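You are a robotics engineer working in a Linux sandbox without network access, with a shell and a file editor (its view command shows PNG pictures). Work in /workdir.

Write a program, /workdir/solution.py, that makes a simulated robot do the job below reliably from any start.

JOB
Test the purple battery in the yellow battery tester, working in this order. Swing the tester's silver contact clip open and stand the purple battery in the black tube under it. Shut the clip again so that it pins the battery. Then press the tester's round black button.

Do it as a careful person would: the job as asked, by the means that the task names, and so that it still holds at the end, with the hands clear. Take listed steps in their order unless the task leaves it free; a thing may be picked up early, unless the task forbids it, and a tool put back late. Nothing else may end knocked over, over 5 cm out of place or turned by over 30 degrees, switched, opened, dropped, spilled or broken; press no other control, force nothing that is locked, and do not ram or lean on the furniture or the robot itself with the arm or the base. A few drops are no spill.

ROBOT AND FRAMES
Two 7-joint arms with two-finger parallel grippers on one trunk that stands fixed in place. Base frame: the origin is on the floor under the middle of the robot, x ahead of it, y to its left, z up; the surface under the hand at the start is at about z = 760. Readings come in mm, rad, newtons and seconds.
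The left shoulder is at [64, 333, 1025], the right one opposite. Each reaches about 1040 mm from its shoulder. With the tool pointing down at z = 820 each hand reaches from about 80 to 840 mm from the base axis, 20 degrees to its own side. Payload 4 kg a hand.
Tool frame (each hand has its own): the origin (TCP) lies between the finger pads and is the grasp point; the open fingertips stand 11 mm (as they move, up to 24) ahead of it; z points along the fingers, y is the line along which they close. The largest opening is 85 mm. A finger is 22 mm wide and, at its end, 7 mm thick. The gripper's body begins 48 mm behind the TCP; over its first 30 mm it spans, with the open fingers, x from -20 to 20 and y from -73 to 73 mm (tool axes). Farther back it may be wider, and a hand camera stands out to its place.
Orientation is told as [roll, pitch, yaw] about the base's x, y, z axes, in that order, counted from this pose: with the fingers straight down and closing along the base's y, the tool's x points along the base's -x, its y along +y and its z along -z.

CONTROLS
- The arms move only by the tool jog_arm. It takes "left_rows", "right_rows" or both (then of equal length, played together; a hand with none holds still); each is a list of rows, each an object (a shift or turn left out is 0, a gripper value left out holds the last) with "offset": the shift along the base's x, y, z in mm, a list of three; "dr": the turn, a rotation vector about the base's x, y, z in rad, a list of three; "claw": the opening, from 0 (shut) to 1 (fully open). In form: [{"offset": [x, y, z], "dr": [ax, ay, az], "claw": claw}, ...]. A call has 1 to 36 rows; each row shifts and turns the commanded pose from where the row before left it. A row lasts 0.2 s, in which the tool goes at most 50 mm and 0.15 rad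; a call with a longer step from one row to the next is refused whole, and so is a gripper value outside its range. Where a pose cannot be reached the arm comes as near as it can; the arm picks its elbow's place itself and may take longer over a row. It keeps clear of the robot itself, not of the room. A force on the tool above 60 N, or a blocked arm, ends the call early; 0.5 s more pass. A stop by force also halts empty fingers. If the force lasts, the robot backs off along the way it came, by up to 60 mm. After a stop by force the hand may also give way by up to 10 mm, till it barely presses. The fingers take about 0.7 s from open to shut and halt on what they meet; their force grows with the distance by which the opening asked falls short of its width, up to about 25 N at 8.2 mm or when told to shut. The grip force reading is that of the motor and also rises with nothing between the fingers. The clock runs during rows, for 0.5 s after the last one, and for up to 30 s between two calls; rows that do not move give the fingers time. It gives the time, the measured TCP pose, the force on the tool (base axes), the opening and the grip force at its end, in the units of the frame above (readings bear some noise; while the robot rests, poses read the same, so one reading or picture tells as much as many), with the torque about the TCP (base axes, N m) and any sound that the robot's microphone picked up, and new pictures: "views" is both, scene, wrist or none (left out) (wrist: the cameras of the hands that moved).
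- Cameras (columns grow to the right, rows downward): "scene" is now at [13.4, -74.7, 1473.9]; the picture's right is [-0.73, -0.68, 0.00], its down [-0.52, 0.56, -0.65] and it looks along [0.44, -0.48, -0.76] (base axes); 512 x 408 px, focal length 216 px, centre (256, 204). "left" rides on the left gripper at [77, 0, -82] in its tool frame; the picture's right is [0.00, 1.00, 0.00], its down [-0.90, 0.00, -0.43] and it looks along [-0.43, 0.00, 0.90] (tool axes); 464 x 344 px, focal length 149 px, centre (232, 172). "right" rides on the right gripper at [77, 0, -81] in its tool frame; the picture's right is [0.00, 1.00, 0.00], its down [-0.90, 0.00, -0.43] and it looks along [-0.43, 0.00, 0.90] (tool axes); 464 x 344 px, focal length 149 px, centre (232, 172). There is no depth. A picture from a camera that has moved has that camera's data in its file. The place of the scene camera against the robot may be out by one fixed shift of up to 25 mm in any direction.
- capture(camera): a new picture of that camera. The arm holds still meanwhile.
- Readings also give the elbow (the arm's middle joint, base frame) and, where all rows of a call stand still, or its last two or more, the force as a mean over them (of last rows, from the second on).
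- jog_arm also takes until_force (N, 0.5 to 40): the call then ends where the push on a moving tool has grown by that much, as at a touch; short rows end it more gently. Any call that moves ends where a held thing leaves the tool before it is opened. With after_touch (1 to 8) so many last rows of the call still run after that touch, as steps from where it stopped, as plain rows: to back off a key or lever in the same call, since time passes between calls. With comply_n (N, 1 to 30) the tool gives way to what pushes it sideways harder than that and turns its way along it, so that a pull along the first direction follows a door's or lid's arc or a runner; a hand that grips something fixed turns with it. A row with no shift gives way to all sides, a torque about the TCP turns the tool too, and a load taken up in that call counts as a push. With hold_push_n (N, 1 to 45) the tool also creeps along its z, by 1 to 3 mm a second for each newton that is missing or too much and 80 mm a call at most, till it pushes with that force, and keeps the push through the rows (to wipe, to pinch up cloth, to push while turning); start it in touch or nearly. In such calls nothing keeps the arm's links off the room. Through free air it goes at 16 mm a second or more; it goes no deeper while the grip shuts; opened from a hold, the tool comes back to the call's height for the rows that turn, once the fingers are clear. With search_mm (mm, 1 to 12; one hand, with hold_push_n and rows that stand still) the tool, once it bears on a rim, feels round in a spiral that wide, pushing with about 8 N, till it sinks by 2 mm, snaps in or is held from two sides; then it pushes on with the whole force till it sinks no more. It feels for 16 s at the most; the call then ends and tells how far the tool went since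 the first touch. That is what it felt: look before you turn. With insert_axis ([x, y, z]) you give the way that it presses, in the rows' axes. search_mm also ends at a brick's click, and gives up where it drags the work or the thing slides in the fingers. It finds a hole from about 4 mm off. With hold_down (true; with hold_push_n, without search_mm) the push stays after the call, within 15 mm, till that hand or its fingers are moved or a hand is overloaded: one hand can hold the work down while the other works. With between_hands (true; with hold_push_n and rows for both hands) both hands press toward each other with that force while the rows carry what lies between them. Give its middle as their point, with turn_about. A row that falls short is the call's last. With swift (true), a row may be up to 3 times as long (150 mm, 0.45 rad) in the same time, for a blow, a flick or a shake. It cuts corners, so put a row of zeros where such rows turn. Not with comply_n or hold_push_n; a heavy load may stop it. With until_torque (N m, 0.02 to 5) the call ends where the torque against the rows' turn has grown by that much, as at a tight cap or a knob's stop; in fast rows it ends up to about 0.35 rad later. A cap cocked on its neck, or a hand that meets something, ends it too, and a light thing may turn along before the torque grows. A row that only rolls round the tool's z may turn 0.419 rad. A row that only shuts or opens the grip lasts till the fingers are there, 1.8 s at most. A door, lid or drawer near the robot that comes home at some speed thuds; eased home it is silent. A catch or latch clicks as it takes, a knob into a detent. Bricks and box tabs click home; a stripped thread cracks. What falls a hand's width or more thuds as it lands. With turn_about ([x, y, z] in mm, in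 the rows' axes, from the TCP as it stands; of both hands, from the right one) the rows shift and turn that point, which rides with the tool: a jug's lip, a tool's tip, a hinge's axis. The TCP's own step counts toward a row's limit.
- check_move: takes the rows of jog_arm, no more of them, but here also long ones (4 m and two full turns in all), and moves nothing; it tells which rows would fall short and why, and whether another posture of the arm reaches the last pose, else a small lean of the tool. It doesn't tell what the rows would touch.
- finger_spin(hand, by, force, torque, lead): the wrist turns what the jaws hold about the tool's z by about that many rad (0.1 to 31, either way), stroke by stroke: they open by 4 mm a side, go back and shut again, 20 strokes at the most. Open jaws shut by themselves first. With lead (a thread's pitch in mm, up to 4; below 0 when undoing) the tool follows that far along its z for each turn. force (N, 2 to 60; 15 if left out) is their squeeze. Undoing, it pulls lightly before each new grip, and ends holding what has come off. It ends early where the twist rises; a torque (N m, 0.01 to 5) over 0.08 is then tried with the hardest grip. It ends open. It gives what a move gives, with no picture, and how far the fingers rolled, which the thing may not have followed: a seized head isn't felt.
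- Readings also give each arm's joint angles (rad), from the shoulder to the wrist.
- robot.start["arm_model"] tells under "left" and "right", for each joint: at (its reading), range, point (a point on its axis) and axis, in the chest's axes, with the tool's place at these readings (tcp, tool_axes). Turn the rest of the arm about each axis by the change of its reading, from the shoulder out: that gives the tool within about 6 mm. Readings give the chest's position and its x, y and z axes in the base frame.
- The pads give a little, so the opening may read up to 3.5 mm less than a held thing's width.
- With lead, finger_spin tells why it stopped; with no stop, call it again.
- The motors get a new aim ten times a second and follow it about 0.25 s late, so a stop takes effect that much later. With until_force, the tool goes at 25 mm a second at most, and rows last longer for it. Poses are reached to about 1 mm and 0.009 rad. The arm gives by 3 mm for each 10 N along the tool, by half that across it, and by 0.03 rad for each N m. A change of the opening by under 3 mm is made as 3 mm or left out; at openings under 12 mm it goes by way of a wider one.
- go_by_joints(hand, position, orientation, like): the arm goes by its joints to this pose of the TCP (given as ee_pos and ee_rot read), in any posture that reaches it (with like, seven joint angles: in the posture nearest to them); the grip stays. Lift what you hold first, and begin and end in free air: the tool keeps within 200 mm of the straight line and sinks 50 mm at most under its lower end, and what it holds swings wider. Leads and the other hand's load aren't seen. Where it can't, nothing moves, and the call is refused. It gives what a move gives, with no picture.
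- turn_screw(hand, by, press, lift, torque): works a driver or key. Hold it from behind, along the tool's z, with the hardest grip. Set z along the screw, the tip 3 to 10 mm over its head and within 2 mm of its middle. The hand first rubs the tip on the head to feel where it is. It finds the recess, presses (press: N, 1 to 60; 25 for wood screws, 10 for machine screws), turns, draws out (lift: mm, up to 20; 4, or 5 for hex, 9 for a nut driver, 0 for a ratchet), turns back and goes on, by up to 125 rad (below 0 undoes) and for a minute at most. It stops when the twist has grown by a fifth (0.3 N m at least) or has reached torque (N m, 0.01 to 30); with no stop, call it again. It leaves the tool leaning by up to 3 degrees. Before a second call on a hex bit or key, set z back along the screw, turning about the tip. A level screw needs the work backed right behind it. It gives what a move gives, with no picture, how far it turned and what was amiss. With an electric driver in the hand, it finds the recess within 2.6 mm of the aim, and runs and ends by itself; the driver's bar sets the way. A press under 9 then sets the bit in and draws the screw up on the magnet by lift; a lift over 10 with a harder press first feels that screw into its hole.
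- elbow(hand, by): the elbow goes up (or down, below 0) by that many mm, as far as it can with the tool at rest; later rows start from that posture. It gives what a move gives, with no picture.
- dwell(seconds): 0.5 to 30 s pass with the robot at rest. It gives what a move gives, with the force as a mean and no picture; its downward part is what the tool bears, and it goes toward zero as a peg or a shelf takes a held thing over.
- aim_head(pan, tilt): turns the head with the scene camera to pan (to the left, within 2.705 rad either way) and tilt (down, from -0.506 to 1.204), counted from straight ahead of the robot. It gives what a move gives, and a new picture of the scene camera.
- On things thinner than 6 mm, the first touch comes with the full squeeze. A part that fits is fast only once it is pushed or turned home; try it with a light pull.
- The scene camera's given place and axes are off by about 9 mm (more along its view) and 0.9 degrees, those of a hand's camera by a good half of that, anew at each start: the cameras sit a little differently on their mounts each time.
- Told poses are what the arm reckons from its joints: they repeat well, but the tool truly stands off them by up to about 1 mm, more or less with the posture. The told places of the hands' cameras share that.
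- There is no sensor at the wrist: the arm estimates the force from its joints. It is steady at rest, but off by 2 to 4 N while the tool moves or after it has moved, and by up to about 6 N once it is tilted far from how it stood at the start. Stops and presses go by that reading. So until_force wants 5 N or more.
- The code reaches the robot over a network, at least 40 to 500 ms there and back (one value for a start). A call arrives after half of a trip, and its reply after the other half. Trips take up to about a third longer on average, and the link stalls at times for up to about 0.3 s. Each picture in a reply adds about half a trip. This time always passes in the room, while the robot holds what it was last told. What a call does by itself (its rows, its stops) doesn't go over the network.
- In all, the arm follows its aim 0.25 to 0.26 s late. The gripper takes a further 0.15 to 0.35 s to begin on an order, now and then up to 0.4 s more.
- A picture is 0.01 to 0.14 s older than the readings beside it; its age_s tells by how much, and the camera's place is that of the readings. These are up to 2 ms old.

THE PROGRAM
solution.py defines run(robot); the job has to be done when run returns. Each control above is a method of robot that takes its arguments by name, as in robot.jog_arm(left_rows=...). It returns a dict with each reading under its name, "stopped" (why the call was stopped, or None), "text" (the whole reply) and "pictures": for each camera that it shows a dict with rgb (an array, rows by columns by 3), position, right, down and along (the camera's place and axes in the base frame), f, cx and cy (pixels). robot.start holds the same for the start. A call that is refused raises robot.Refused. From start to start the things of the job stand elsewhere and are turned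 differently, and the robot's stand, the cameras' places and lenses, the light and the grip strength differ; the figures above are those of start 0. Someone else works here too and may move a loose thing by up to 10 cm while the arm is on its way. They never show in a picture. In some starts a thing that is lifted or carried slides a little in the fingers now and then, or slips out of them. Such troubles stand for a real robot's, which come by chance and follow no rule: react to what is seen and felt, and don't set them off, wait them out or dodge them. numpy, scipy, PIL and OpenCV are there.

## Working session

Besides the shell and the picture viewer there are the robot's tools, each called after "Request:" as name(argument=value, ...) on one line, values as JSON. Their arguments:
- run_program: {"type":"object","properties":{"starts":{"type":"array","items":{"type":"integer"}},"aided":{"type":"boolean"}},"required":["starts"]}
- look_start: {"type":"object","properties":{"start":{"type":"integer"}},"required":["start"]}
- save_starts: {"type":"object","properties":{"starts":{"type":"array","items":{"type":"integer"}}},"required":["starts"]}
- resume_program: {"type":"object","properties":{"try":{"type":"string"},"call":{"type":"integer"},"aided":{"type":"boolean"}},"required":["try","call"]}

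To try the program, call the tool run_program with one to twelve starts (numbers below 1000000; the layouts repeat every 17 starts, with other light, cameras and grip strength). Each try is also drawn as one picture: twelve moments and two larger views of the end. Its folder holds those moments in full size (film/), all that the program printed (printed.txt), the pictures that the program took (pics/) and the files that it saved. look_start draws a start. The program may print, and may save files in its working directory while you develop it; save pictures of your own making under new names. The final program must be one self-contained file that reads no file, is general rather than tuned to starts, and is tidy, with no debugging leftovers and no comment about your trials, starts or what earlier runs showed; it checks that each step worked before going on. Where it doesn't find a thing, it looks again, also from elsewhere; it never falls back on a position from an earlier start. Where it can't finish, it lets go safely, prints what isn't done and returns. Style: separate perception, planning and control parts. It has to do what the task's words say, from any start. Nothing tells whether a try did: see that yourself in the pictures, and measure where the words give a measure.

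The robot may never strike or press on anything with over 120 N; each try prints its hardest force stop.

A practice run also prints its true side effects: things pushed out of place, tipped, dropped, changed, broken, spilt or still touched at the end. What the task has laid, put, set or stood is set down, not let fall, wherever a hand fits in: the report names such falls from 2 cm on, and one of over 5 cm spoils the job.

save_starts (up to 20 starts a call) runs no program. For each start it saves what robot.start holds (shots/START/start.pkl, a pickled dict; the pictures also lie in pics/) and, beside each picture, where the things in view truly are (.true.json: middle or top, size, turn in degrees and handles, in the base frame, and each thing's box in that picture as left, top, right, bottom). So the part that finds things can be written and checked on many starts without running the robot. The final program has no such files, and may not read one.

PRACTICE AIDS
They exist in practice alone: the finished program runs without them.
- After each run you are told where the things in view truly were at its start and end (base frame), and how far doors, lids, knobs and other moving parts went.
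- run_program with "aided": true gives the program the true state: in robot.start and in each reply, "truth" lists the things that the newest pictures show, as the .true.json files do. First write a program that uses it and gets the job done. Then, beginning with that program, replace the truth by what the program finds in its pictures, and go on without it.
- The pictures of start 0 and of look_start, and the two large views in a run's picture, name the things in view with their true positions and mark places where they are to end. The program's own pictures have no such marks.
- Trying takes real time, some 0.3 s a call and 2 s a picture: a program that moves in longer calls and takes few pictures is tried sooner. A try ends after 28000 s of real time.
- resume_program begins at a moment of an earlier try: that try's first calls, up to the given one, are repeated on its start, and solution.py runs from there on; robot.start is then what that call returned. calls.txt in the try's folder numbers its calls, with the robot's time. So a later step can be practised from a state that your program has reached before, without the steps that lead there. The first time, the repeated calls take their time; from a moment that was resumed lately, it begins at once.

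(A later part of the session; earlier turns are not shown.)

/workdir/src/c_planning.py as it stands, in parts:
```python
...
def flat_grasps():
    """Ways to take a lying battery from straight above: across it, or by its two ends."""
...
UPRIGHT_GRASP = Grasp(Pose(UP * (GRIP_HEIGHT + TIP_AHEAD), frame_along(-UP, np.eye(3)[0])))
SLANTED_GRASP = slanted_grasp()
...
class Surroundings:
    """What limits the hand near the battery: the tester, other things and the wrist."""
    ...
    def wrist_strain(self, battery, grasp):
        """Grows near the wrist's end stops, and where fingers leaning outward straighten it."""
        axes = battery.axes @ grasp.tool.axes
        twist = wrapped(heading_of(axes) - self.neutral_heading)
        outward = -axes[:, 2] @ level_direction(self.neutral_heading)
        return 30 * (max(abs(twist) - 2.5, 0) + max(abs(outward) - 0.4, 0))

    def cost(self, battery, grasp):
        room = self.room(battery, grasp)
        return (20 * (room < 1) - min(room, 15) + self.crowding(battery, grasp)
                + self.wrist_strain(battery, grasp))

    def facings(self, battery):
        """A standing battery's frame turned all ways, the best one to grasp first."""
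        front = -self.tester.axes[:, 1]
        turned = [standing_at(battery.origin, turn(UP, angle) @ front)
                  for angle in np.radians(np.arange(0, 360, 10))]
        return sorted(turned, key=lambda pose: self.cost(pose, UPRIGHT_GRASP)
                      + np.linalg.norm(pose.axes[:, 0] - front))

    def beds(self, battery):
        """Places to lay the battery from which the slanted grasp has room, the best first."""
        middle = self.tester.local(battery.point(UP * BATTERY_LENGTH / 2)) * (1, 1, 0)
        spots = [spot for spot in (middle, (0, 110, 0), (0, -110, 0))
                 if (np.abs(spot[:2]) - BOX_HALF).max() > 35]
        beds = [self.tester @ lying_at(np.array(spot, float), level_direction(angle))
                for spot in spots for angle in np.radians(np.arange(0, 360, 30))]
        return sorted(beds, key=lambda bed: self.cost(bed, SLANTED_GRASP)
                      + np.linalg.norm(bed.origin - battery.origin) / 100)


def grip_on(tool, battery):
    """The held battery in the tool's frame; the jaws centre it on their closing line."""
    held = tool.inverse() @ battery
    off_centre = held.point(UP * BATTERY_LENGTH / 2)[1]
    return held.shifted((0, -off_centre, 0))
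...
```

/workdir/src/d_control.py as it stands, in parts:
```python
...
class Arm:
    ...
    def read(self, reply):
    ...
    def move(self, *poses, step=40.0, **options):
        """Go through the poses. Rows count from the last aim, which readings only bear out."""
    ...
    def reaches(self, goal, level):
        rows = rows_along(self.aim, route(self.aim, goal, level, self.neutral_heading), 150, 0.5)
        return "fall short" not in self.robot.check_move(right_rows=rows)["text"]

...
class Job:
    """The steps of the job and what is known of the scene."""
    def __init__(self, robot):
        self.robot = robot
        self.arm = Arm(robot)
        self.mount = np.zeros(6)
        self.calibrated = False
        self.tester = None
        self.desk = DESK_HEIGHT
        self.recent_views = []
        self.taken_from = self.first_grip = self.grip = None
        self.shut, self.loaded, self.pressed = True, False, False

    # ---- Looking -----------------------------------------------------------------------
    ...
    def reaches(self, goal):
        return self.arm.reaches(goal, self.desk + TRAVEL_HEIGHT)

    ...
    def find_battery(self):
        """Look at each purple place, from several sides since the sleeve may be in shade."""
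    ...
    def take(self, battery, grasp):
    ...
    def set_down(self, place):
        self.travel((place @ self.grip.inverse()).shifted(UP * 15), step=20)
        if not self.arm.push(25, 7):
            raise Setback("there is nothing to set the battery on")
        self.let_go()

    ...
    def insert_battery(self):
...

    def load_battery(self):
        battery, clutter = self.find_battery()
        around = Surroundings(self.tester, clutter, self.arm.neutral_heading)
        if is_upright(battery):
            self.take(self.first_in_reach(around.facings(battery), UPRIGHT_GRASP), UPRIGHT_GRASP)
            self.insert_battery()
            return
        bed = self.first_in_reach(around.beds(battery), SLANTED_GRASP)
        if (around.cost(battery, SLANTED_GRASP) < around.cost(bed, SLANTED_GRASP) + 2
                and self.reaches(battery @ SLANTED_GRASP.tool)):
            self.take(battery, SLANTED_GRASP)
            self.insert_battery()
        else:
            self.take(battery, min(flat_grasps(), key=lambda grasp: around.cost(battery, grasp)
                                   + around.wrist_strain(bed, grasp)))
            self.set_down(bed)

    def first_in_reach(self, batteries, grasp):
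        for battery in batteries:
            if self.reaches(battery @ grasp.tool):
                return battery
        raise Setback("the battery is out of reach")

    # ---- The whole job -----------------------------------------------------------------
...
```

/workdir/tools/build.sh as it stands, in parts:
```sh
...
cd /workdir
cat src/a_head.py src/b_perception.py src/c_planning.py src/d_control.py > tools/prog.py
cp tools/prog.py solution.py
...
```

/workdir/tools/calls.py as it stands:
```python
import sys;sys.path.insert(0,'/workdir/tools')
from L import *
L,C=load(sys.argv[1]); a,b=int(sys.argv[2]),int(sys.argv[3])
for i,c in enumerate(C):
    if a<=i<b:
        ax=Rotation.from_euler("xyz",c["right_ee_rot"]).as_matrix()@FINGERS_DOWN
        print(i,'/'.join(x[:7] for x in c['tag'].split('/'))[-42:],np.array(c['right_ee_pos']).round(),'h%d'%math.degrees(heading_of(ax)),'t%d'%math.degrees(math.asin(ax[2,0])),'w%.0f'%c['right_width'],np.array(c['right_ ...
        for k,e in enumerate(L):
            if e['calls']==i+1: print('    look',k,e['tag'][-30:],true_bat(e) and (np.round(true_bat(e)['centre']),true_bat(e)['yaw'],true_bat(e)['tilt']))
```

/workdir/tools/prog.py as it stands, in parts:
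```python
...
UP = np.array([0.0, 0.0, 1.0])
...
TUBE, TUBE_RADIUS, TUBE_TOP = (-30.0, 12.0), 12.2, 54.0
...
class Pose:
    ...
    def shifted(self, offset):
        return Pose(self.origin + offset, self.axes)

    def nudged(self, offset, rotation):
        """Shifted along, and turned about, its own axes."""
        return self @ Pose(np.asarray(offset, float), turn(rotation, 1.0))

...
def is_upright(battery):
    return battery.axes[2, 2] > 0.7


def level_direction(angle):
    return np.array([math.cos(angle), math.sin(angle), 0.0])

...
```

Request:
run_program(starts=[4,5,6,7,8,9], aided=true)

```text
start 4: the program ran to its end; ended at 247 s after 143 calls; force stops 0; side effects: none; picture: runs/016_start4/film.png
truly, at the start (base frame, mm): tester contact clip middle [420.0, -490.0, 840.0], turned to -0.0 degrees (shut 0.0, open 100.0); rechargeable battery middle [508.0, -419.0, 785.0], turned 158.0 degrees; tester well top [421.0, -489.0, 790.0], turned -45.0 degrees; test button middle [455.0, -533.0, 791.0], slid to -0.0 (shut 0.0, open 2.0); battery tester middle [434.0, -519.0, 799.0], turned -45.0 degrees; rechargeable battery middle [250.0, -533.0, 785.0], turned -45.0 degrees; play button middle [548.0, -760.0, 803.0], slid to -0.0 (shut 0.0, open 2.0); erase button middle [521.0, -787.0, 803.0], slid to -0.0 (shut 0.0, open 2.0); stapler arm middle [242.0, -778.0, 801.0], turned to -0.0 degrees (shut 0.0, open 9.0); stapler middle [240.0, -778.0, 776.0], turned -25.0 degrees; answering machine middle [580.0, -764.0, 781.0], turned -135.0 degrees; coins drawer middle [681.0, -892.0, 1099.0], slid to 0.0 (shut 0.0, open 125.0); blunt pencil middle [654.0, -443.0, 764.0], turned -135.0 degrees; blunt pencil middle [667.0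, -456.0, 764.0], turned -135.0 degrees; blunt pencil middle [680.0, -469.0, 764.0], turned -135.0 degrees; buttons drawer middle [587.0, -986.0, 1099.0], slid to 0.0 (shut 0.0, open 125.0)
truly, at the end (base frame, mm): tester contact clip middle [420.0, -489.0, 841.0], turned to 3.8 degrees (shut 0.0, open 100.0); rechargeable battery middle [421.0, -488.0, 815.0], turned -81.0 degrees; tester well top [421.0, -488.0, 790.0], turned -44.0 degrees; test button middle [455.0, -532.0, 791.0], slid to -0.0 (shut 0.0, open 2.0); battery tester middle [434.0, -518.0, 799.0], turned -44.0 degrees; rechargeable battery middle [250.0, -533.0, 785.0], turned -45.0 degrees; play button middle [548.0, -760.0, 803.0], slid to -0.0 (shut 0.0, open 2.0); erase button middle [521.0, -787.0, 803.0], slid to -0.0 (shut 0.0, open 2.0); stapler arm middle [242.0, -778.0, 801.0], turned to -0.0 degrees (shut 0.0, open 9.0); blunt pencil middle [654.0, -443.0, 764.0], turned -135.0 degrees; answering machine middle [580.0, -764.0, 781.0], turned -135.0 degrees; blunt pencil middle [667.0, -456.0, 764.0], turned -135.0 degrees; blunt pencil middle [680.0, -469.0, 764.0], turned -135.0 degrees; stapler middle [240.0, -778.0, 776.0], turned -25.0 degrees; blunt pencil middle [692.0, -482.0, 764.0], turned -135.0 degrees
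truly, parts that move: tester contact clip turns from 0 (shut) to 100 (open) degrees: -0 at the start, -0 to 100 on the way, 3.8 at the end; test button slides from 0 (shut) to 2 (open) mm: -0 at the start, -0 to 2.5 on the way, -0 at the end; play button slides from 0 (shut) to 2 (open) mm: -0 at the start, -0 to -0 on the way, -0 at the end; erase button slides from 0 (shut) to 2 (open) mm: -0 at the start, -0 to -0 on the way, -0 at the end; stapler arm turns from 0 (shut) to 9 (open) degrees: -0 at the start, -0 to -0 on the way, -0 at the end; coins drawer slides from 0 (shut) to 125 (open) mm: 0 at the start, 0 to 0 on the way, 0 at the end; buttons drawer slides from 0 (shut) to 125 (open) mm: 0 at the start, 0 to 0 on the way, 0 at the end; shavings drawer slides from 0 (shut) to 50 (open) mm: 0 at the start, 0 to 0 on the way, 0 at the end
Next: open the clip.
Next: stand the battery in the tube.
INJECT drop 0.15 0.07 [-18. 105. 175.]
Setback: the battery slipped out.
Next: stand the battery in the tube.
Next: stand the battery in the tube.
Next: shut the clip.
Next: press the button.
Done: the battery is pinned and tested.

start 5: the program ran to its end; ended at 209 s after 152 calls; force stops 0; side effects: none; picture: runs/016_start5/film.png
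truly, at the start (base frame, mm): tester contact clip middle [348.0, -489.0, 840.0], turned to -0.0 degrees (shut 0.0, open 100.0); rechargeable battery middle [318.0, -436.0, 785.0], turned -64.0 degrees; tester well top [350.0, -488.0, 790.0], turned -45.0 degrees; test button middle [383.0, -532.0, 791.0], slid to -0.0 (shut 0.0, open 2.0); battery tester middle [362.0, -517.0, 799.0], turned -45.0 degrees; play button middle [478.0, -760.0, 803.0], slid to -0.0 (shut 0.0, open 2.0); erase button middle [451.0, -787.0, 803.0], slid to -0.0 (shut 0.0, open 2.0); answering machine middle [509.0, -763.0, 781.0], turned -135.0 degrees; rechargeable battery middle [178.0, -532.0, 785.0], turned -45.0 degrees; blunt pencil middle [584.0, -443.0, 764.0], turned -135.0 degrees; blunt pencil middle [596.0, -456.0, 764.0], turned -135.0 degrees; blunt pencil middle [609.0, -469.0, 764.0], turned -135.0 degrees; blunt pencil middle [622.0, -481.0, 764.0], turned -135.0 degrees; stapler arm middle [171.0, -778.0, 801.0], turned to -0.0 degrees (shut 0.0, open 9.0); stapler middle [170.0, -778.0, 776.0], turned -25.0 degrees; fuses drawer middle [705.0, -798.0, 1099.0], slid to 0.0 (shut 0.0, open 125.0)
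truly, at the end (base frame, mm): tester contact clip middle [350.0, -489.0, 841.0], turned to 3.9 degrees (shut 0.0, open 100.0); rechargeable battery middle [352.0, -488.0, 815.0], turned -125.0 degrees; tester well top [351.0, -488.0, 790.0], turned -44.0 degrees; test button middle [386.0, -531.0, 791.0], slid to -0.0 (shut 0.0, open 2.0); battery tester middle [364.0, -517.0, 799.0], turned -44.0 degrees; rechargeable battery middle [178.0, -532.0, 785.0], turned -45.0 degrees; play button middle [478.0, -760.0, 803.0], slid to -0.0 (shut 0.0, open 2.0); erase button middle [451.0, -787.0, 803.0], slid to -0.0 (shut 0.0, open 2.0); blunt pencil middle [584.0, -443.0, 764.0], turned -135.0 degrees; answering machine middle [509.0, -763.0, 781.0], turned -135.0 degrees; blunt pencil middle [596.0, -456.0, 764.0], turned -135.0 degrees; blunt pencil middle [609.0, -469.0, 764.0], turned -135.0 degrees; blunt pencil middle [622.0, -481.0, 764.0], turned -135.0 degrees
truly, parts that move: tester contact clip turns from 0 (shut) to 100 (open) degrees: -0 at the start, -0 to 100 on the way, 3.9 at the end; test button slides from 0 (shut) to 2 (open) mm: -0 at the start, -0 to 2.5 on the way, -0 at the end; play button slides from 0 (shut) to 2 (open) mm: -0 at the start, -0 to -0 on the way, -0 at the end; erase button slides from 0 (shut) to 2 (open) mm: -0 at the start, -0 to -0 on the way, -0 at the end; stapler arm turns from 0 (shut) to 9 (open) degrees: -0 at the start, -0 to -0 on the way, -0 at the end; fuses drawer slides from 0 (shut) to 125 (open) mm: 0 at the start, 0 to 0 on the way, 0 at the end; shavings drawer slides from 0 (shut) to 50 (open) mm: 0 at the start, 0 to 0 on the way, 0 at the end
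Next: open the clip.
Next: stand the battery in the tube.
INJECT drop 0.69 0.14 [-49.  17. 175.]
Setback: the battery slipped out.
Next: stand the battery in the tube.
Next: stand the battery in the tube.
Next: shut the clip.
Next: press the button.
Done: the battery is pinned and tested.

start 6: the program ran to its end; ended at 210 s after 144 calls; force stops 0; side effects: none; picture: runs/016_start6/film.png
truly, at the start (base frame, mm): tester contact clip middle [506.0, -526.0, 840.0], turned to -0.0 degrees (shut 0.0, open 100.0); rechargeable battery middle [496.0, -314.0, 785.0], turned -76.0 degrees; tester well top [507.0, -525.0, 790.0], turned -45.0 degrees; test button middle [541.0, -569.0, 791.0], slid to -0.0 (shut 0.0, open 2.0); rechargeable battery middle [336.0, -569.0, 785.0], turned -45.0 degrees; battery tester middle [520.0, -555.0, 799.0], turned -45.0 degrees; rechargeable battery middle [767.0, -279.0, 785.0], turned -45.0 degrees; rechargeable battery middle [799.0, -247.0, 785.0], turned -45.0 degrees; play button middle [548.0, -760.0, 803.0], slid to -0.0 (shut 0.0, open 2.0); erase button middle [521.0, -787.0, 803.0], slid to -0.0 (shut 0.0, open 2.0); stapler arm middle [242.0, -778.0, 801.0], turned to -0.0 degrees (shut 0.0, open 9.0); answering machine middle [580.0, -764.0, 781.0], turned -135.0 degrees; stapler middle [240.0, -778.0, 776.0], turned -25.0 degrees; blunt pencil middle [654.0, -443.0, 764.0], turned -135.0 degrees; blunt pencil middle [667.0, -456.0, 764.0], turned -135.0 degrees
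truly, at the end (base frame, mm): tester contact clip middle [507.0, -526.0, 841.0], turned to 3.8 degrees (shut 0.0, open 100.0); rechargeable battery middle [509.0, -525.0, 815.0], turned -178.0 degrees; tester well top [508.0, -525.0, 790.0], turned -44.0 degrees; test button middle [543.0, -568.0, 791.0], slid to -0.0 (shut 0.0, open 2.0); battery tester middle [521.0, -554.0, 799.0], turned -44.0 degrees; rechargeable battery middle [336.0, -569.0, 785.0], turned -45.0 degrees; play button middle [548.0, -760.0, 803.0], slid to -0.0 (shut 0.0, open 2.0); erase button middle [521.0, -787.0, 803.0], slid to -0.0 (shut 0.0, open 2.0); answering machine middle [580.0, -764.0, 781.0], turned -135.0 degrees; blunt pencil middle [654.0, -443.0, 764.0], turned -135.0 degrees; blunt pencil middle [667.0, -456.0, 764.0], turned -135.0 degrees; blunt pencil middle [680.0, -469.0, 764.0], turned -135.0 degrees; blunt pencil middle [692.0, -482.0, 764.0], turned -135.0 degrees; fuses drawer middle [775.0, -798.0, 1099.0], slid to 0.0 (shut 0.0, open 125.0); rechargeable battery middle [767.0, -279.0, 785.0], turned -45.0 degrees; coins drawer middle [681.0, -892.0, 1099.0], slid to 0.0 (shut 0.0, open 125.0)
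truly, parts that move: tester contact clip turns from 0 (shut) to 100 (open) degrees: -0 at the start, -0 to 100 on the way, 3.8 at the end; test button slides from 0 (shut) to 2 (open) mm: -0 at the start, -0 to 2.5 on the way, -0 at the end; play button slides from 0 (shut) to 2 (open) mm: -0 at the start, -0 to -0 on the way, -0 at the end; erase button slides from 0 (shut) to 2 (open) mm: -0 at the start, -0 to -0 on the way, -0 at the end; stapler arm turns from 0 (shut) to 9 (open) degrees: -0 at the start, -0 to -0 on the way, -0 at the end; shavings drawer slides from 0 (shut) to 50 (open) mm: 0 at the start, 0 to 0 on the way, 0 at the end; fuses drawer slides from 0 (shut) to 125 (open) mm: 0 at the start, 0 to 0 on the way, 0 at the end; keys drawer slides from 0 (shut) to 125 (open) mm: 0 at the start, 0 to 0 on the way, 0 at the end
Next: open the clip.
Next: stand the battery in the tube.
INJECT drop 0.73 0.05 [-71.  52. 175.]
Setback: the battery slipped out.
Next: stand the battery in the tube.
Next: stand the battery in the tube.
Next: shut the clip.
Next: press the button.
Done: the battery is pinned and tested.

start 7: the program ran to its end; ended at 238 s after 144 calls; force stops 0; side effects: none; picture: runs/016_start7/film.png
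truly, at the start (base frame, mm): tester contact clip middle [387.0, -574.0, 840.0], turned to -0.0 degrees (shut 0.0, open 100.0); rechargeable battery middle [255.0, -501.0, 785.0], turned -171.0 degrees; tester well top [388.0, -573.0, 790.0], turned -45.0 degrees; test button middle [422.0, -617.0, 791.0], slid to -0.0 (shut 0.0, open 2.0); rechargeable battery middle [217.0, -617.0, 785.0], turned -45.0 degrees; battery tester middle [401.0, -603.0, 799.0], turned -45.0 degrees; rechargeable battery middle [697.0, -279.0, 785.0], turned -45.0 degrees
truly, at the end (base frame, mm): tester contact clip middle [389.0, -574.0, 841.0], turned to 3.8 degrees (shut 0.0, open 100.0); rechargeable battery middle [391.0, -573.0, 815.0], turned 124.0 degrees; tester well top [390.0, -573.0, 790.0], turned -46.0 degrees; test button middle [423.0, -617.0, 791.0], slid to -0.0 (shut 0.0, open 2.0); battery tester middle [402.0, -603.0, 799.0], turned -46.0 degrees; play button middle [478.0, -760.0, 803.0], slid to -0.0 (shut 0.0, open 2.0); erase button middle [451.0, -787.0, 803.0], slid to -0.0 (shut 0.0, open 2.0); rechargeable battery middle [217.0, -617.0, 785.0], turned -45.0 degrees; answering machine middle [509.0, -763.0, 781.0], turned -135.0 degrees; coins drawer middle [611.0, -892.0, 1099.0], slid to 0.0 (shut 0.0, open 125.0); blunt pencil middle [584.0, -443.0, 764.0], turned -135.0 degrees; blunt pencil middle [596.0, -456.0, 764.0], turned -135.0 degrees; blunt pencil middle [609.0, -469.0, 764.0], turned -135.0 degrees; fuses drawer middle [705.0, -798.0, 1099.0], slid to 0.0 (shut 0.0, open 125.0); blunt pencil middle [622.0, -481.0, 764.0], turned -135.0 degrees; buttons drawer middle [517.0, -986.0, 1099.0], slid to 0.0 (shut 0.0, open 125.0)
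truly, parts that move: tester contact clip turns from 0 (shut) to 100 (open) degrees: -0 at the start, -0 to 100 on the way, 3.8 at the end; test button slides from 0 (shut) to 2 (open) mm: -0 at the start, -0 to 2.5 on the way, -0 at the end; play button slides from 0 (shut) to 2 (open) mm: -0 at the start, -0 to -0 on the way, -0 at the end; erase button slides from 0 (shut) to 2 (open) mm: -0 at the start, -0 to -0 on the way, -0 at the end; stapler arm turns from 0 (shut) to 9 (open) degrees: -0 at the start, -0 to -0 on the way, -0 at the end; shavings drawer slides from 0 (shut) to 50 (open) mm: 0 at the start, 0 to 0 on the way, 0 at the end; coins drawer slides from 0 (shut) to 125 (open) mm: 0 at the start, 0 to 0 on the way, 0 at the end; fuses drawer slides from 0 (shut) to 125 (open) mm: 0 at the start, 0 to 0 on the way, 0 at the end
Next: open the clip.
Next: stand the battery in the tube.
INJECT drop 0.76 0.09 [-66.  -0. 175.]
Setback: the battery slipped out.
Next: stand the battery in the tube.
Next: stand the battery in the tube.
Next: shut the clip.
Next: press the button.
Done: the battery is pinned and tested.

start 8: the program ran to its end; ended at 200 s after 142 calls; force stops 0; side effects: none; picture: runs/016_start8/film.png
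truly, at the start (base frame, mm): tester contact clip middle [453.0, -523.0, 840.0], turned to -0.0 degrees (shut 0.0, open 100.0); rechargeable battery middle [494.0, -386.0, 785.0], turned -151.0 degrees; tester well top [454.0, -522.0, 790.0], turned -45.0 degrees; test button middle [488.0, -565.0, 791.0], slid to -0.0 (shut 0.0, open 2.0); rechargeable battery middle [283.0, -566.0, 785.0], turned -45.0 degrees; battery tester middle [467.0, -551.0, 799.0], turned -45.0 degrees; stapler arm middle [242.0, -778.0, 801.0], turned to -0.0 degrees (shut 0.0, open 9.0); play button middle [548.0, -760.0, 803.0], slid to -0.0 (shut 0.0, open 2.0); stapler middle [241.0, -778.0, 776.0], turned -25.0 degrees; erase button middle [521.0, -787.0, 803.0], slid to -0.0 (shut 0.0, open 2.0); blunt pencil middle [654.0, -443.0, 764.0], turned -135.0 degrees; answering machine middle [580.0, -763.0, 781.0], turned -135.0 degrees; blunt pencil middle [667.0, -456.0, 764.0], turned -135.0 degrees
truly, at the end (base frame, mm): tester contact clip middle [452.0, -525.0, 841.0], turned to 3.8 degrees (shut 0.0, open 100.0); rechargeable battery middle [453.0, -523.0, 815.0], turned -100.0 degrees; tester well top [453.0, -524.0, 790.0], turned -44.0 degrees; test button middle [488.0, -567.0, 791.0], slid to -0.0 (shut 0.0, open 2.0); battery tester middle [467.0, -553.0, 799.0], turned -44.0 degrees; rechargeable battery middle [283.0, -566.0, 785.0], turned -45.0 degrees; play button middle [548.0, -760.0, 803.0], slid to -0.0 (shut 0.0, open 2.0); erase button middle [521.0, -787.0, 803.0], slid to -0.0 (shut 0.0, open 2.0); answering machine middle [580.0, -763.0, 781.0], turned -135.0 degrees; blunt pencil middle [654.0, -443.0, 764.0], turned -135.0 degrees; blunt pencil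 middle [667.0, -456.0, 764.0], turned -135.0 degrees; blunt pencil middle [680.0, -469.0, 764.0], turned -135.0 degrees; blunt pencil middle [692.0, -481.0, 764.0], turned -135.0 degrees; coins drawer middle [681.0, -892.0, 1099.0], slid to 0.0 (shut 0.0, open 125.0); fuses drawer middle [775.0, -798.0, 1099.0], slid to 0.0 (shut 0.0, open 125.0); buttons drawer middle [587.0, -986.0, 1099.0], slid to 0.0 (shut 0.0, open 125.0)
truly, parts that move: tester contact clip turns from 0 (shut) to 100 (open) degrees: -0 at the start, -0 to 100 on the way, 3.8 at the end; test button slides from 0 (shut) to 2 (open) mm: -0 at the start, -0 to 2.5 on the way, -0 at the end; stapler arm turns from 0 (shut) to 9 (open) degrees: -0 at the start, -0 to -0 on the way, -0 at the end; play button slides from 0 (shut) to 2 (open) mm: -0 at the start, -0 to -0 on the way, -0 at the end; erase button slides from 0 (shut) to 2 (open) mm: -0 at the start, -0 to -0 on the way, -0 at the end; shavings drawer slides from 0 (shut) to 50 (open) mm: 0 at the start, 0 to 0 on the way, 0 at the end; coins drawer slides from 0 (shut) to 125 (open) mm: 0 at the start, 0 to 0 on the way, 0 at the end; fuses drawer slides from 0 (shut) to 125 (open) mm: 0 at the start, 0 to 0 on the way, 0 at the end
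Next: open the clip.
Next: stand the battery in the tube.
INJECT drop 0.83 0.06 [-41.  32. 175.]
Setback: the battery slipped out.
Next: stand the battery in the tube.
Next: stand the battery in the tube.
Next: shut the clip.
Next: press the button.
Done: the battery is pinned and tested.

start 9: the program ran to its end; ended at 271 s after 165 calls; force stops 0; side effects: none; picture: runs/016_start9/film.png
truly, at the start (base frame, mm): tester contact clip middle [514.0, -584.0, 840.0], turned to -0.0 degrees (shut 0.0, open 100.0); rechargeable battery middle [474.0, -424.0, 785.0], turned -87.0 degrees; tester well top [515.0, -583.0, 790.0], turned -45.0 degrees; test button middle [549.0, -626.0, 791.0], slid to -0.0 (shut 0.0, open 2.0); battery tester middle [528.0, -612.0, 799.0], turned -45.0 degrees; rechargeable battery middle [344.0, -626.0, 785.0], turned -45.0 degrees; play button middle [548.0, -760.0, 803.0], slid to -0.0 (shut 0.0, open 2.0); blunt pencil middle [654.0, -443.0, 764.0], turned -135.0 degrees; blunt pencil middle [667.0, -456.0, 764.0], turned -135.0 degrees; erase button middle [521.0, -787.0, 803.0], slid to -0.0 (shut 0.0, open 2.0); blunt pencil middle [680.0, -469.0, 764.0], turned -135.0 degrees; blunt pencil middle [692.0, -482.0, 764.0], turned -135.0 degrees; answering machine middle [580.0, -764.0, 781.0], turned -135.0 degrees; fuses drawer middle [775.0, -798.0, 1099.0], slid to 0.0 (shut 0.0, open 125.0); coins drawer middle [681.0, -892.0, 1099.0], slid to 0.0 (shut 0.0, open 125.0); keys drawer middle [869.0, -704.0, 1099.0], slid to 0.0 (shut 0.0, open 125.0)
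truly, at the end (base frame, mm): tester contact clip middle [513.0, -581.0, 841.0], turned to 3.8 degrees (shut 0.0, open 100.0); rechargeable battery middle [514.0, -579.0, 815.0], turned 180.0 degrees; tester well top [514.0, -580.0, 790.0], turned -45.0 degrees; test button middle [548.0, -624.0, 791.0], slid to -0.0 (shut 0.0, open 2.0); battery tester middle [527.0, -610.0, 799.0], turned -45.0 degrees; play button middle [548.0, -760.0, 803.0], slid to -0.0 (shut 0.0, open 2.0); erase button middle [521.0, -787.0, 803.0], slid to -0.0 (shut 0.0, open 2.0); rechargeable battery middle [344.0, -626.0, 785.0], turned -45.0 degrees; answering machine middle [580.0, -764.0, 781.0], turned -135.0 degrees; coins drawer middle [681.0, -892.0, 1099.0], slid to 0.0 (shut 0.0, open 125.0); fuses drawer middle [775.0, -798.0, 1099.0], slid to 0.0 (shut 0.0, open 125.0); blunt pencil middle [667.0, -456.0, 764.0], turned -135.0 degrees; blunt pencil middle [654.0, -443.0, 764.0], turned -135.0 degrees; blunt pencil middle [680.0, -468.0, 764.0], turned -135.0 degrees; blunt pencil middle [695.0, -474.0, 764.0], turned -138.0 degrees; buttons drawer middle [587.0, -986.0, 1099.0], slid to 0.0 (shut 0.0, open 125.0)
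truly, parts that move: tester contact clip turns from 0 (shut) to 100 (open) degrees: -0 at the start, -0 to 100 on the way, 3.8 at the end; test button slides from 0 (shut) to 2 (open) mm: -0 at the start, -0 to 2.5 on the way, -0 at the end; play button slides from 0 (shut) to 2 (open) mm: -0 at the start, -0 to -0 on the way, -0 at the end; erase button slides from 0 (shut) to 2 (open) mm: -0 at the start, -0 to -0 on the way, -0 at the end; fuses drawer slides from 0 (shut) to 125 (open) mm: 0 at the start, 0 to 0 on the way, 0 at the end; coins drawer slides from 0 (shut) to 125 (open) mm: 0 at the start, 0 to 0 on the way, 0 at the end; keys drawer slides from 0 (shut) to 125 (open) mm: 0 at the start, 0 to 0 on the way, 0 at the end; stapler arm turns from 0 (shut) to 9 (open) degrees: -0 at the start, -0 to -0 on the way, -0 at the end
Next: open the clip.
Next: stand the battery in the tube.
INJECT drop 1.04 0.12 [-25.   9. 175.]
Setback: the battery slipped out.
Next: stand the battery in the tube.
Next: stand the battery in the tube.
Next: stand the battery in the tube.
Next: shut the clip.
Next: press the button.
Done: the battery is pinned and tested.
```

```bash
cd /workdir && export OMP_NUM_THREADS=1 OPENBLAS_NUM_THREADS=1 && python tools/calls.py 016_start9 33 72 | cut -c1-130; python tools/L.py 016_start9 "range(18,34)" 4 0.7
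```

```text
33 load_ba/find_ba/look_fr/travel/travel/move [ 608. -580.  926.] h44 t0 w85 [-0.2  0.8  0.5  1.1 -0.4  1.3 -1.7] 5  
    look 19 battery/find_battery/look_from (array([ 640., -543.,  767.]), -103.0, 90)
34 load_ba/take/travel/travel/move [ 664. -548.  883.] h166 t0 w85 [-0.3  0.9  0.1  0.9 -0.   1.3  0.1] 23  
35 load_ba/take/set_ope [ 664. -548.  883.] h166 t0 w30 [-0.3  0.9  0.1  0.9 -0.   1.3  0.1] 0  
    look 20 ad_battery/take/follow_battery (array([ 640., -543.,  767.]), -103.0, 90)
36 load_ba/take/move [ 664. -548.  819.] h169 t0 w30 [-0.3  1.   0.   1.  -0.   1.2  0.2] 13  
    look 21 ad_battery/take/follow_battery (array([ 640., -543.,  767.]), -103.0, 90)
37 load_ba/take/move [ 664. -549.  787.] h167 t0 w30 [-0.3  1.   0.1  1.  -0.   1.1  0.2] 7  
    look 22 ad_battery/take/follow_battery (array([ 640., -543.,  767.]), -103.0, 90)
38 load_ba/take/set_ope [ 663. -549.  787.] h167 t0 w14 [-0.3  1.   0.   1.  -0.   1.1  0.2] 0  
39 load_ba/set_dow/travel/travel/move [ 440. -699.  803.] h44 t0 w14 [-0.5  0.8  0.5  1.5 -0.4  0.9 -1.2] 35  
40 load_ba/set_dow/push [ 440. -698.  787.] h44 t0 w14 [-0.5  0.8  0.5  1.6 -0.5  0.9 -1.2] 13 stopped in row 11 (right hand) 
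41 load_ba/set_dow/let_go/set_ope [ 440. -698.  787.] h44 t0 w30 [-0.5  0.8  0.5  1.6 -0.5  0.9 -1.2] 0  
42 load_ba/set_dow/let_go/rise/rise [ 440. -698.  937.] h44 t0 w30 [-0.4  0.6  0.6  1.4 -0.3  1.2 -1.3] 6  
43 inspect/set_ope [ 440. -698.  936.] h44 t0 w85 [-0.4  0.6  0.6  1.4 -0.3  1.2 -1.3] 0  
44 inspect/look_at/look_fr/travel/travel/move [ 571. -561.  897.] h44 t39 w85 [ 0.1  1.1  0.7  0.9 -0.   1.6 -2. ] 7  
    look 23 spect/look_at_tester/look_from (array([ 457., -681.,  767.]), 135.0, 90)
45 inspect/look_at/look_fr/travel/travel/move [ 500. -632.  908.] h44 t-14 w85 [-0.5  0.7  0.4  1.5 -0.6  1.2 -1.3] 10  
    look 24 spect/look_at_tester/look_from (array([ 457., -681.,  767.]), 135.0, 90)
46 load_ba/find_ba/look_fr/travel/travel/move [ 421. -714.  926.] h44 t0 w85 [-0.5  0.7  0.6  1.4 -0.4  1.2 -1.3] 5  
    look 25 battery/find_battery/look_from (array([ 457., -681.,  767.]), 135.0, 90)
47 load_ba/take/travel/travel/move [ 457. -680.  883.] h-135 t0 w85 [-0.8  0.7 -0.2  1.4  0.1  1.   1.4] 31  
48 load_ba/take/set_ope [ 457. -680.  882.] h-135 t0 w30 [-0.8  0.7 -0.2  1.4  0.1  1.   1.4] 0  
    look 26 ad_battery/take/follow_battery (array([ 457., -681.,  767.]), 135.0, 90)
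49 load_ba/take/move [ 458. -680.  818.] h-135 t0 w30 [-0.8  0.8 -0.2  1.5  0.1  0.9  1.4] 13  
    look 27 ad_battery/take/follow_battery (array([ 457., -681.,  767.]), 135.0, 90)
50 load_ba/take/move [ 457. -680.  787.] h-135 t0 w30 [-0.8  0.8 -0.2  1.5  0.2  0.8  1.4] 7  
    look 28 ad_battery/take/follow_battery (array([ 457., -681.,  767.]), 135.0, 90)
51 load_ba/take/set_ope [ 458. -681.  787.] h-135 t0 w14 [-0.8  0.8 -0.2  1.5  0.2  0.8  1.4] 0  
52 load_ba/set_dow/travel/travel/move [ 449. -688.  956.] h35 t0 w14 [-0.4  0.6  0.6  1.4 -0.4  1.3 -1.5] 0  
53 load_ba/set_dow/travel/travel/move [ 448. -689.  801.] h14 t0 w14 [-0.4  0.8  0.6  1.6 -0.6  0.9 -1.7] 47  
54 load_ba/set_dow/push [ 448. -690.  787.] h14 t0 w14 [-0.4  0.9  0.6  1.6 -0.6  0.9 -1.7] 13 stopped in row 11 (right hand) 
55 load_ba/set_dow/let_go/set_ope [ 448. -690.  787.] h14 t0 w30 [-0.4  0.9  0.6  1.6 -0.6  0.9 -1.7] 0  
56 load_ba/set_dow/let_go/rise/rise [ 448. -690.  936.] h14 t0 w30 [-0.4  0.7  0.7  1.4 -0.4  1.2 -1.8] 6  
57 inspect/set_ope [ 448. -690.  936.] h14 t0 w85 [-0.4  0.7  0.7  1.4 -0.4  1.2 -1.8] 0  
58 inspect/look_at/look_fr/travel/travel/move [ 571. -561.  897.] h44 t39 w85 [ 0.1  1.1  0.8  0.9 -0.   1.6 -2. ] 9  
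    look 29 spect/look_at_tester/look_from (array([ 449., -690.,  767.]), -76.0, 90)
59 inspect/look_at/look_fr/travel/travel/move [ 501. -632.  908.] h44 t-14 w85 [-0.5  0.7  0.4  1.5 -0.6  1.2 -1.3] 10  
    look 30 spect/look_at_tester/look_from (array([ 449., -690.,  767.]), -76.0, 90)
60 load_ba/find_ba/look_fr/travel/travel/move [ 421. -718.  927.] h44 t0 w85 [-0.5  0.7  0.6  1.4 -0.4  1.2 -1.3] 5  
    look 31 battery/find_battery/look_from (array([ 449., -690.,  767.]), -76.0, 90)
61 load_ba/take/travel/travel/move [ 422. -697.  883.] h-164 t50 w85 [-1.6  0.8 -0.6  1.8 -0.8  0.7  2.2] 33  
62 load_ba/take/set_ope [ 421. -697.  882.] h-163 t50 w30 [-1.6  0.8 -0.6  1.8 -0.8  0.7  2.2] 0  
    look 32 ad_battery/take/follow_battery (array([ 449., -690.,  767.]), -76.0, 90)
63 load_ba/take/move [ 420. -697.  819.] h-165 t49 w30 [-1.6  1.  -0.6  1.8 -0.8  0.6  2.3] 13  
    look 33 ad_battery/take/follow_battery (array([ 449., -690.,  767.]), -76.0, 90)
64 load_ba/take/move [ 421. -696.  787.] h-166 t49 w30 [-1.7  1.  -0.6  1.9 -0.9  0.5  2.4] 7  
    look 34 ad_battery/take/follow_battery (array([ 449., -690.,  767.]), -76.0, 90)
65 load_ba/take/set_ope [ 420. -697.  787.] h-166 t50 w14 [-1.7  1.  -0.6  1.9 -0.9  0.5  2.4] 0  
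66 load_ba/_f_inse/insert_/travel/travel/move [ 503. -595.  946.] h44 t-19 w14 [-0.5  0.6  0.4  1.5 -0.6  1.2 -1.3] 0  
67 load_ba/_f_inse/insert_/travel/travel/move [ 503. -594.  936.] h44 t-39 w14 [-0.7  0.7  0.3  1.6 -0.9  1.3 -0.9] 40  
    look 35 sert_battery/<genexpr>/line_up (array([ 516., -581.,  906.]), 180.0, 1)
68 ad_ba/_f_inse/insert_/<genexp/line_up/move [ 502. -594.  882.] h44 t-39 w14 [-0.8  0.7  0.3  1.6 -0.9  1.2 -0.8] 6  
    look 36 sert_battery/<genexpr>/line_up (array([ 515., -581.,  852.]), 180.0, 1)
69 ad_ba/_f_inse/insert_/<genexp/line_up/move [ 502. -595.  871.] h44 t-40 w14 [-0.8  0.8  0.3  1.6 -1.   1.2 -0.8] 2  
    look 37 sert_battery/<genexpr>/line_up (array([ 515., -581.,  840.]), 179.0, 1)
70 ad_ba/_f_inse/insert_/<genexp/line_up/move [ 503. -594.  872.] h44 t-39 w14 [-0.8  0.8  0.3  1.6 -1.   1.2 -0.8] 1  
71 load_ba/_f_inse/insert_/push [ 503. -594.  846.] h44 t-39 w14 [-0.8  0.8  0.3  1.6 -1.   1.2 -0.8] 16 stopped in row 16 (right 
```

View /workdir/out/sheet.png

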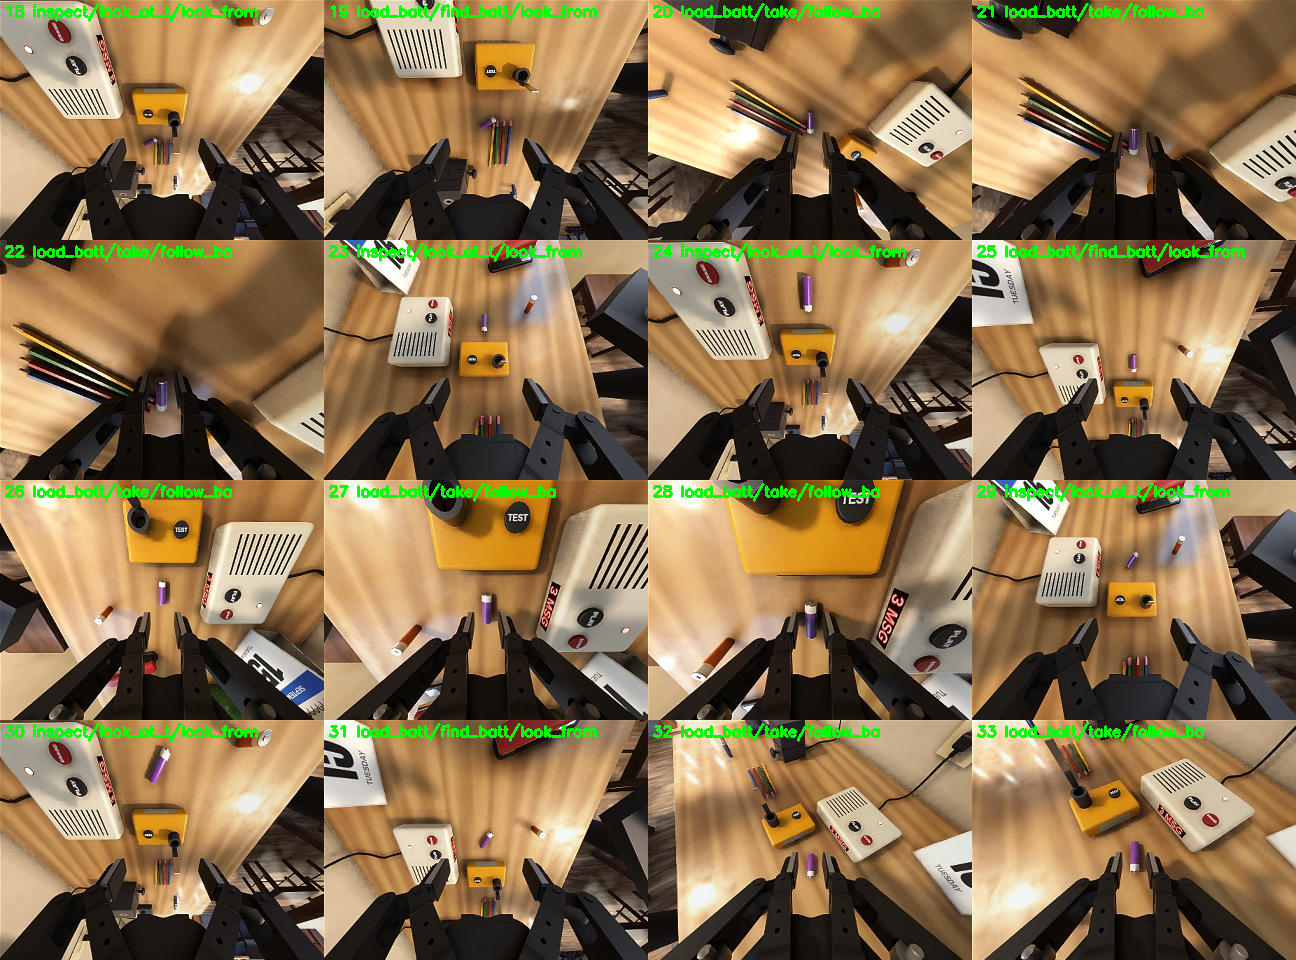

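```bash
cd /workdir && python - <<'EOF'
p='src/d_control.py'; s=open(p).read()
old=s[s.index('    def load_battery(self):'):s.index('    def first_in_reach(')]
new='''    def load_battery(self):
        battery, clutter = self.find_battery()
        around = Surroundings(self.tester, clutter, self.arm.neutral_heading)
        if is_upright(battery):
            self.take(self.first_in_reach(around.facings(battery), UPRIGHT_GRASP), UPRIGHT_GRASP)
            self.insert_battery()
        else:
            self.load_fallen_battery(battery, around)

    def load_fallen_battery(self, battery, around):
        """Take it at a slant where it lies, or else first lay it where that is easier."""
        bed = self.first_in_reach(around.beds(battery), SLANTED_GRASP)
        gain = around.cost(battery, SLANTED_GRASP) - around.cost(bed, SLANTED_GRASP)
        if gain < 2 + 5 * self.times_laid and self.reaches(battery @ SLANTED_GRASP.tool):
            self.times_laid = 0
            self.take(battery, SLANTED_GRASP)
            self.insert_battery()
        else:
            self.take(battery, around.flat_grasp(battery, bed))
            self.set_down(bed)
            self.times_laid += 1

'''
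s=s.replace(old,new)
s=s.replace("        self.taken_from = self.first_grip = self.grip = None\n","        self.taken_from = self.first_grip = self.grip = None\n        self.times_laid = 0\n")
open(p,'w').write(s)
p='src/c_planning.py'; s=open(p).read()
s=s.replace('''                      + np.linalg.norm(bed.origin - battery.origin) / 100)
''','''                      + np.linalg.norm(bed.origin - battery.origin) / 100)

    def flat_grasp(self, battery, bed):
        """The best way to carry a lying battery to a bed."""
        return min(flat_grasps(),
                   key=lambda grasp: self.cost(battery, grasp) + self.wrist_strain(bed, grasp))
''')
open(p,'w').write(s)
EOF
cat > tools/f_moved.py <<'EOF'

# ---- fault injection: wrong beliefs, as if things had been moved
_seen=set(); _rng=[None]
def _once(self,key,p=1.0):
    if _rng[0] is None: _rng[0]=np.random.default_rng(int(abs(self.arm.home.origin[0]*1000))%100000)
    if key in _seen: return False
    _seen.add(key); return _rng[0].uniform()<p
def _shift(lo,hi):
    return level_direction(_rng[0].uniform(0,6.28))*_rng[0].uniform(lo,hi)
_fb=Job.find_battery
def _f_fb(self):
    b,c=_fb(self)
    if _once(self,'fb'):
        s=_shift(8,100); print('INJECT battery',s.round()); b=b.shifted(s)
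    return b,c
Job.find_battery=_f_fb
_ap=Job.approach
def _f_ap(self,target,opening):
    if _once(self,('ap',round(target.origin[0]),round(target.origin[1])),0.6):
        s=_shift(6,100); print('INJECT tester',s.round()); self.tester=self.tester.nudged(s,UP*_rng[0].normal()*0.2)
    return _ap(self,target,opening)
Job.approach=_f_ap
_ib=Job.insert_battery
def _f_ib(self):
    if _once(self,'ib'):
        s=_shift(6,100); print('INJECT tester at insert',s.round()); self.tester=self.tester.nudged(s,UP*_rng[0].normal()*0.2)
    return _ib(self)
Job.insert_battery=_f_ib
_lu=Job.line_up
def _f_lu(self,h):
    r=_lu(self,h)
    if r and h==TUBE_TOP+3 and _once(self,'rim'):
        s=_shift(3,6); print('INJECT rim',s.round(1)); self.arm.move(self.arm.aim.shifted(s))
    return r
Job.line_up=_f_lu
EOF
tools/build.sh dev tools/f_moved.py
```

```text
(no output)
```

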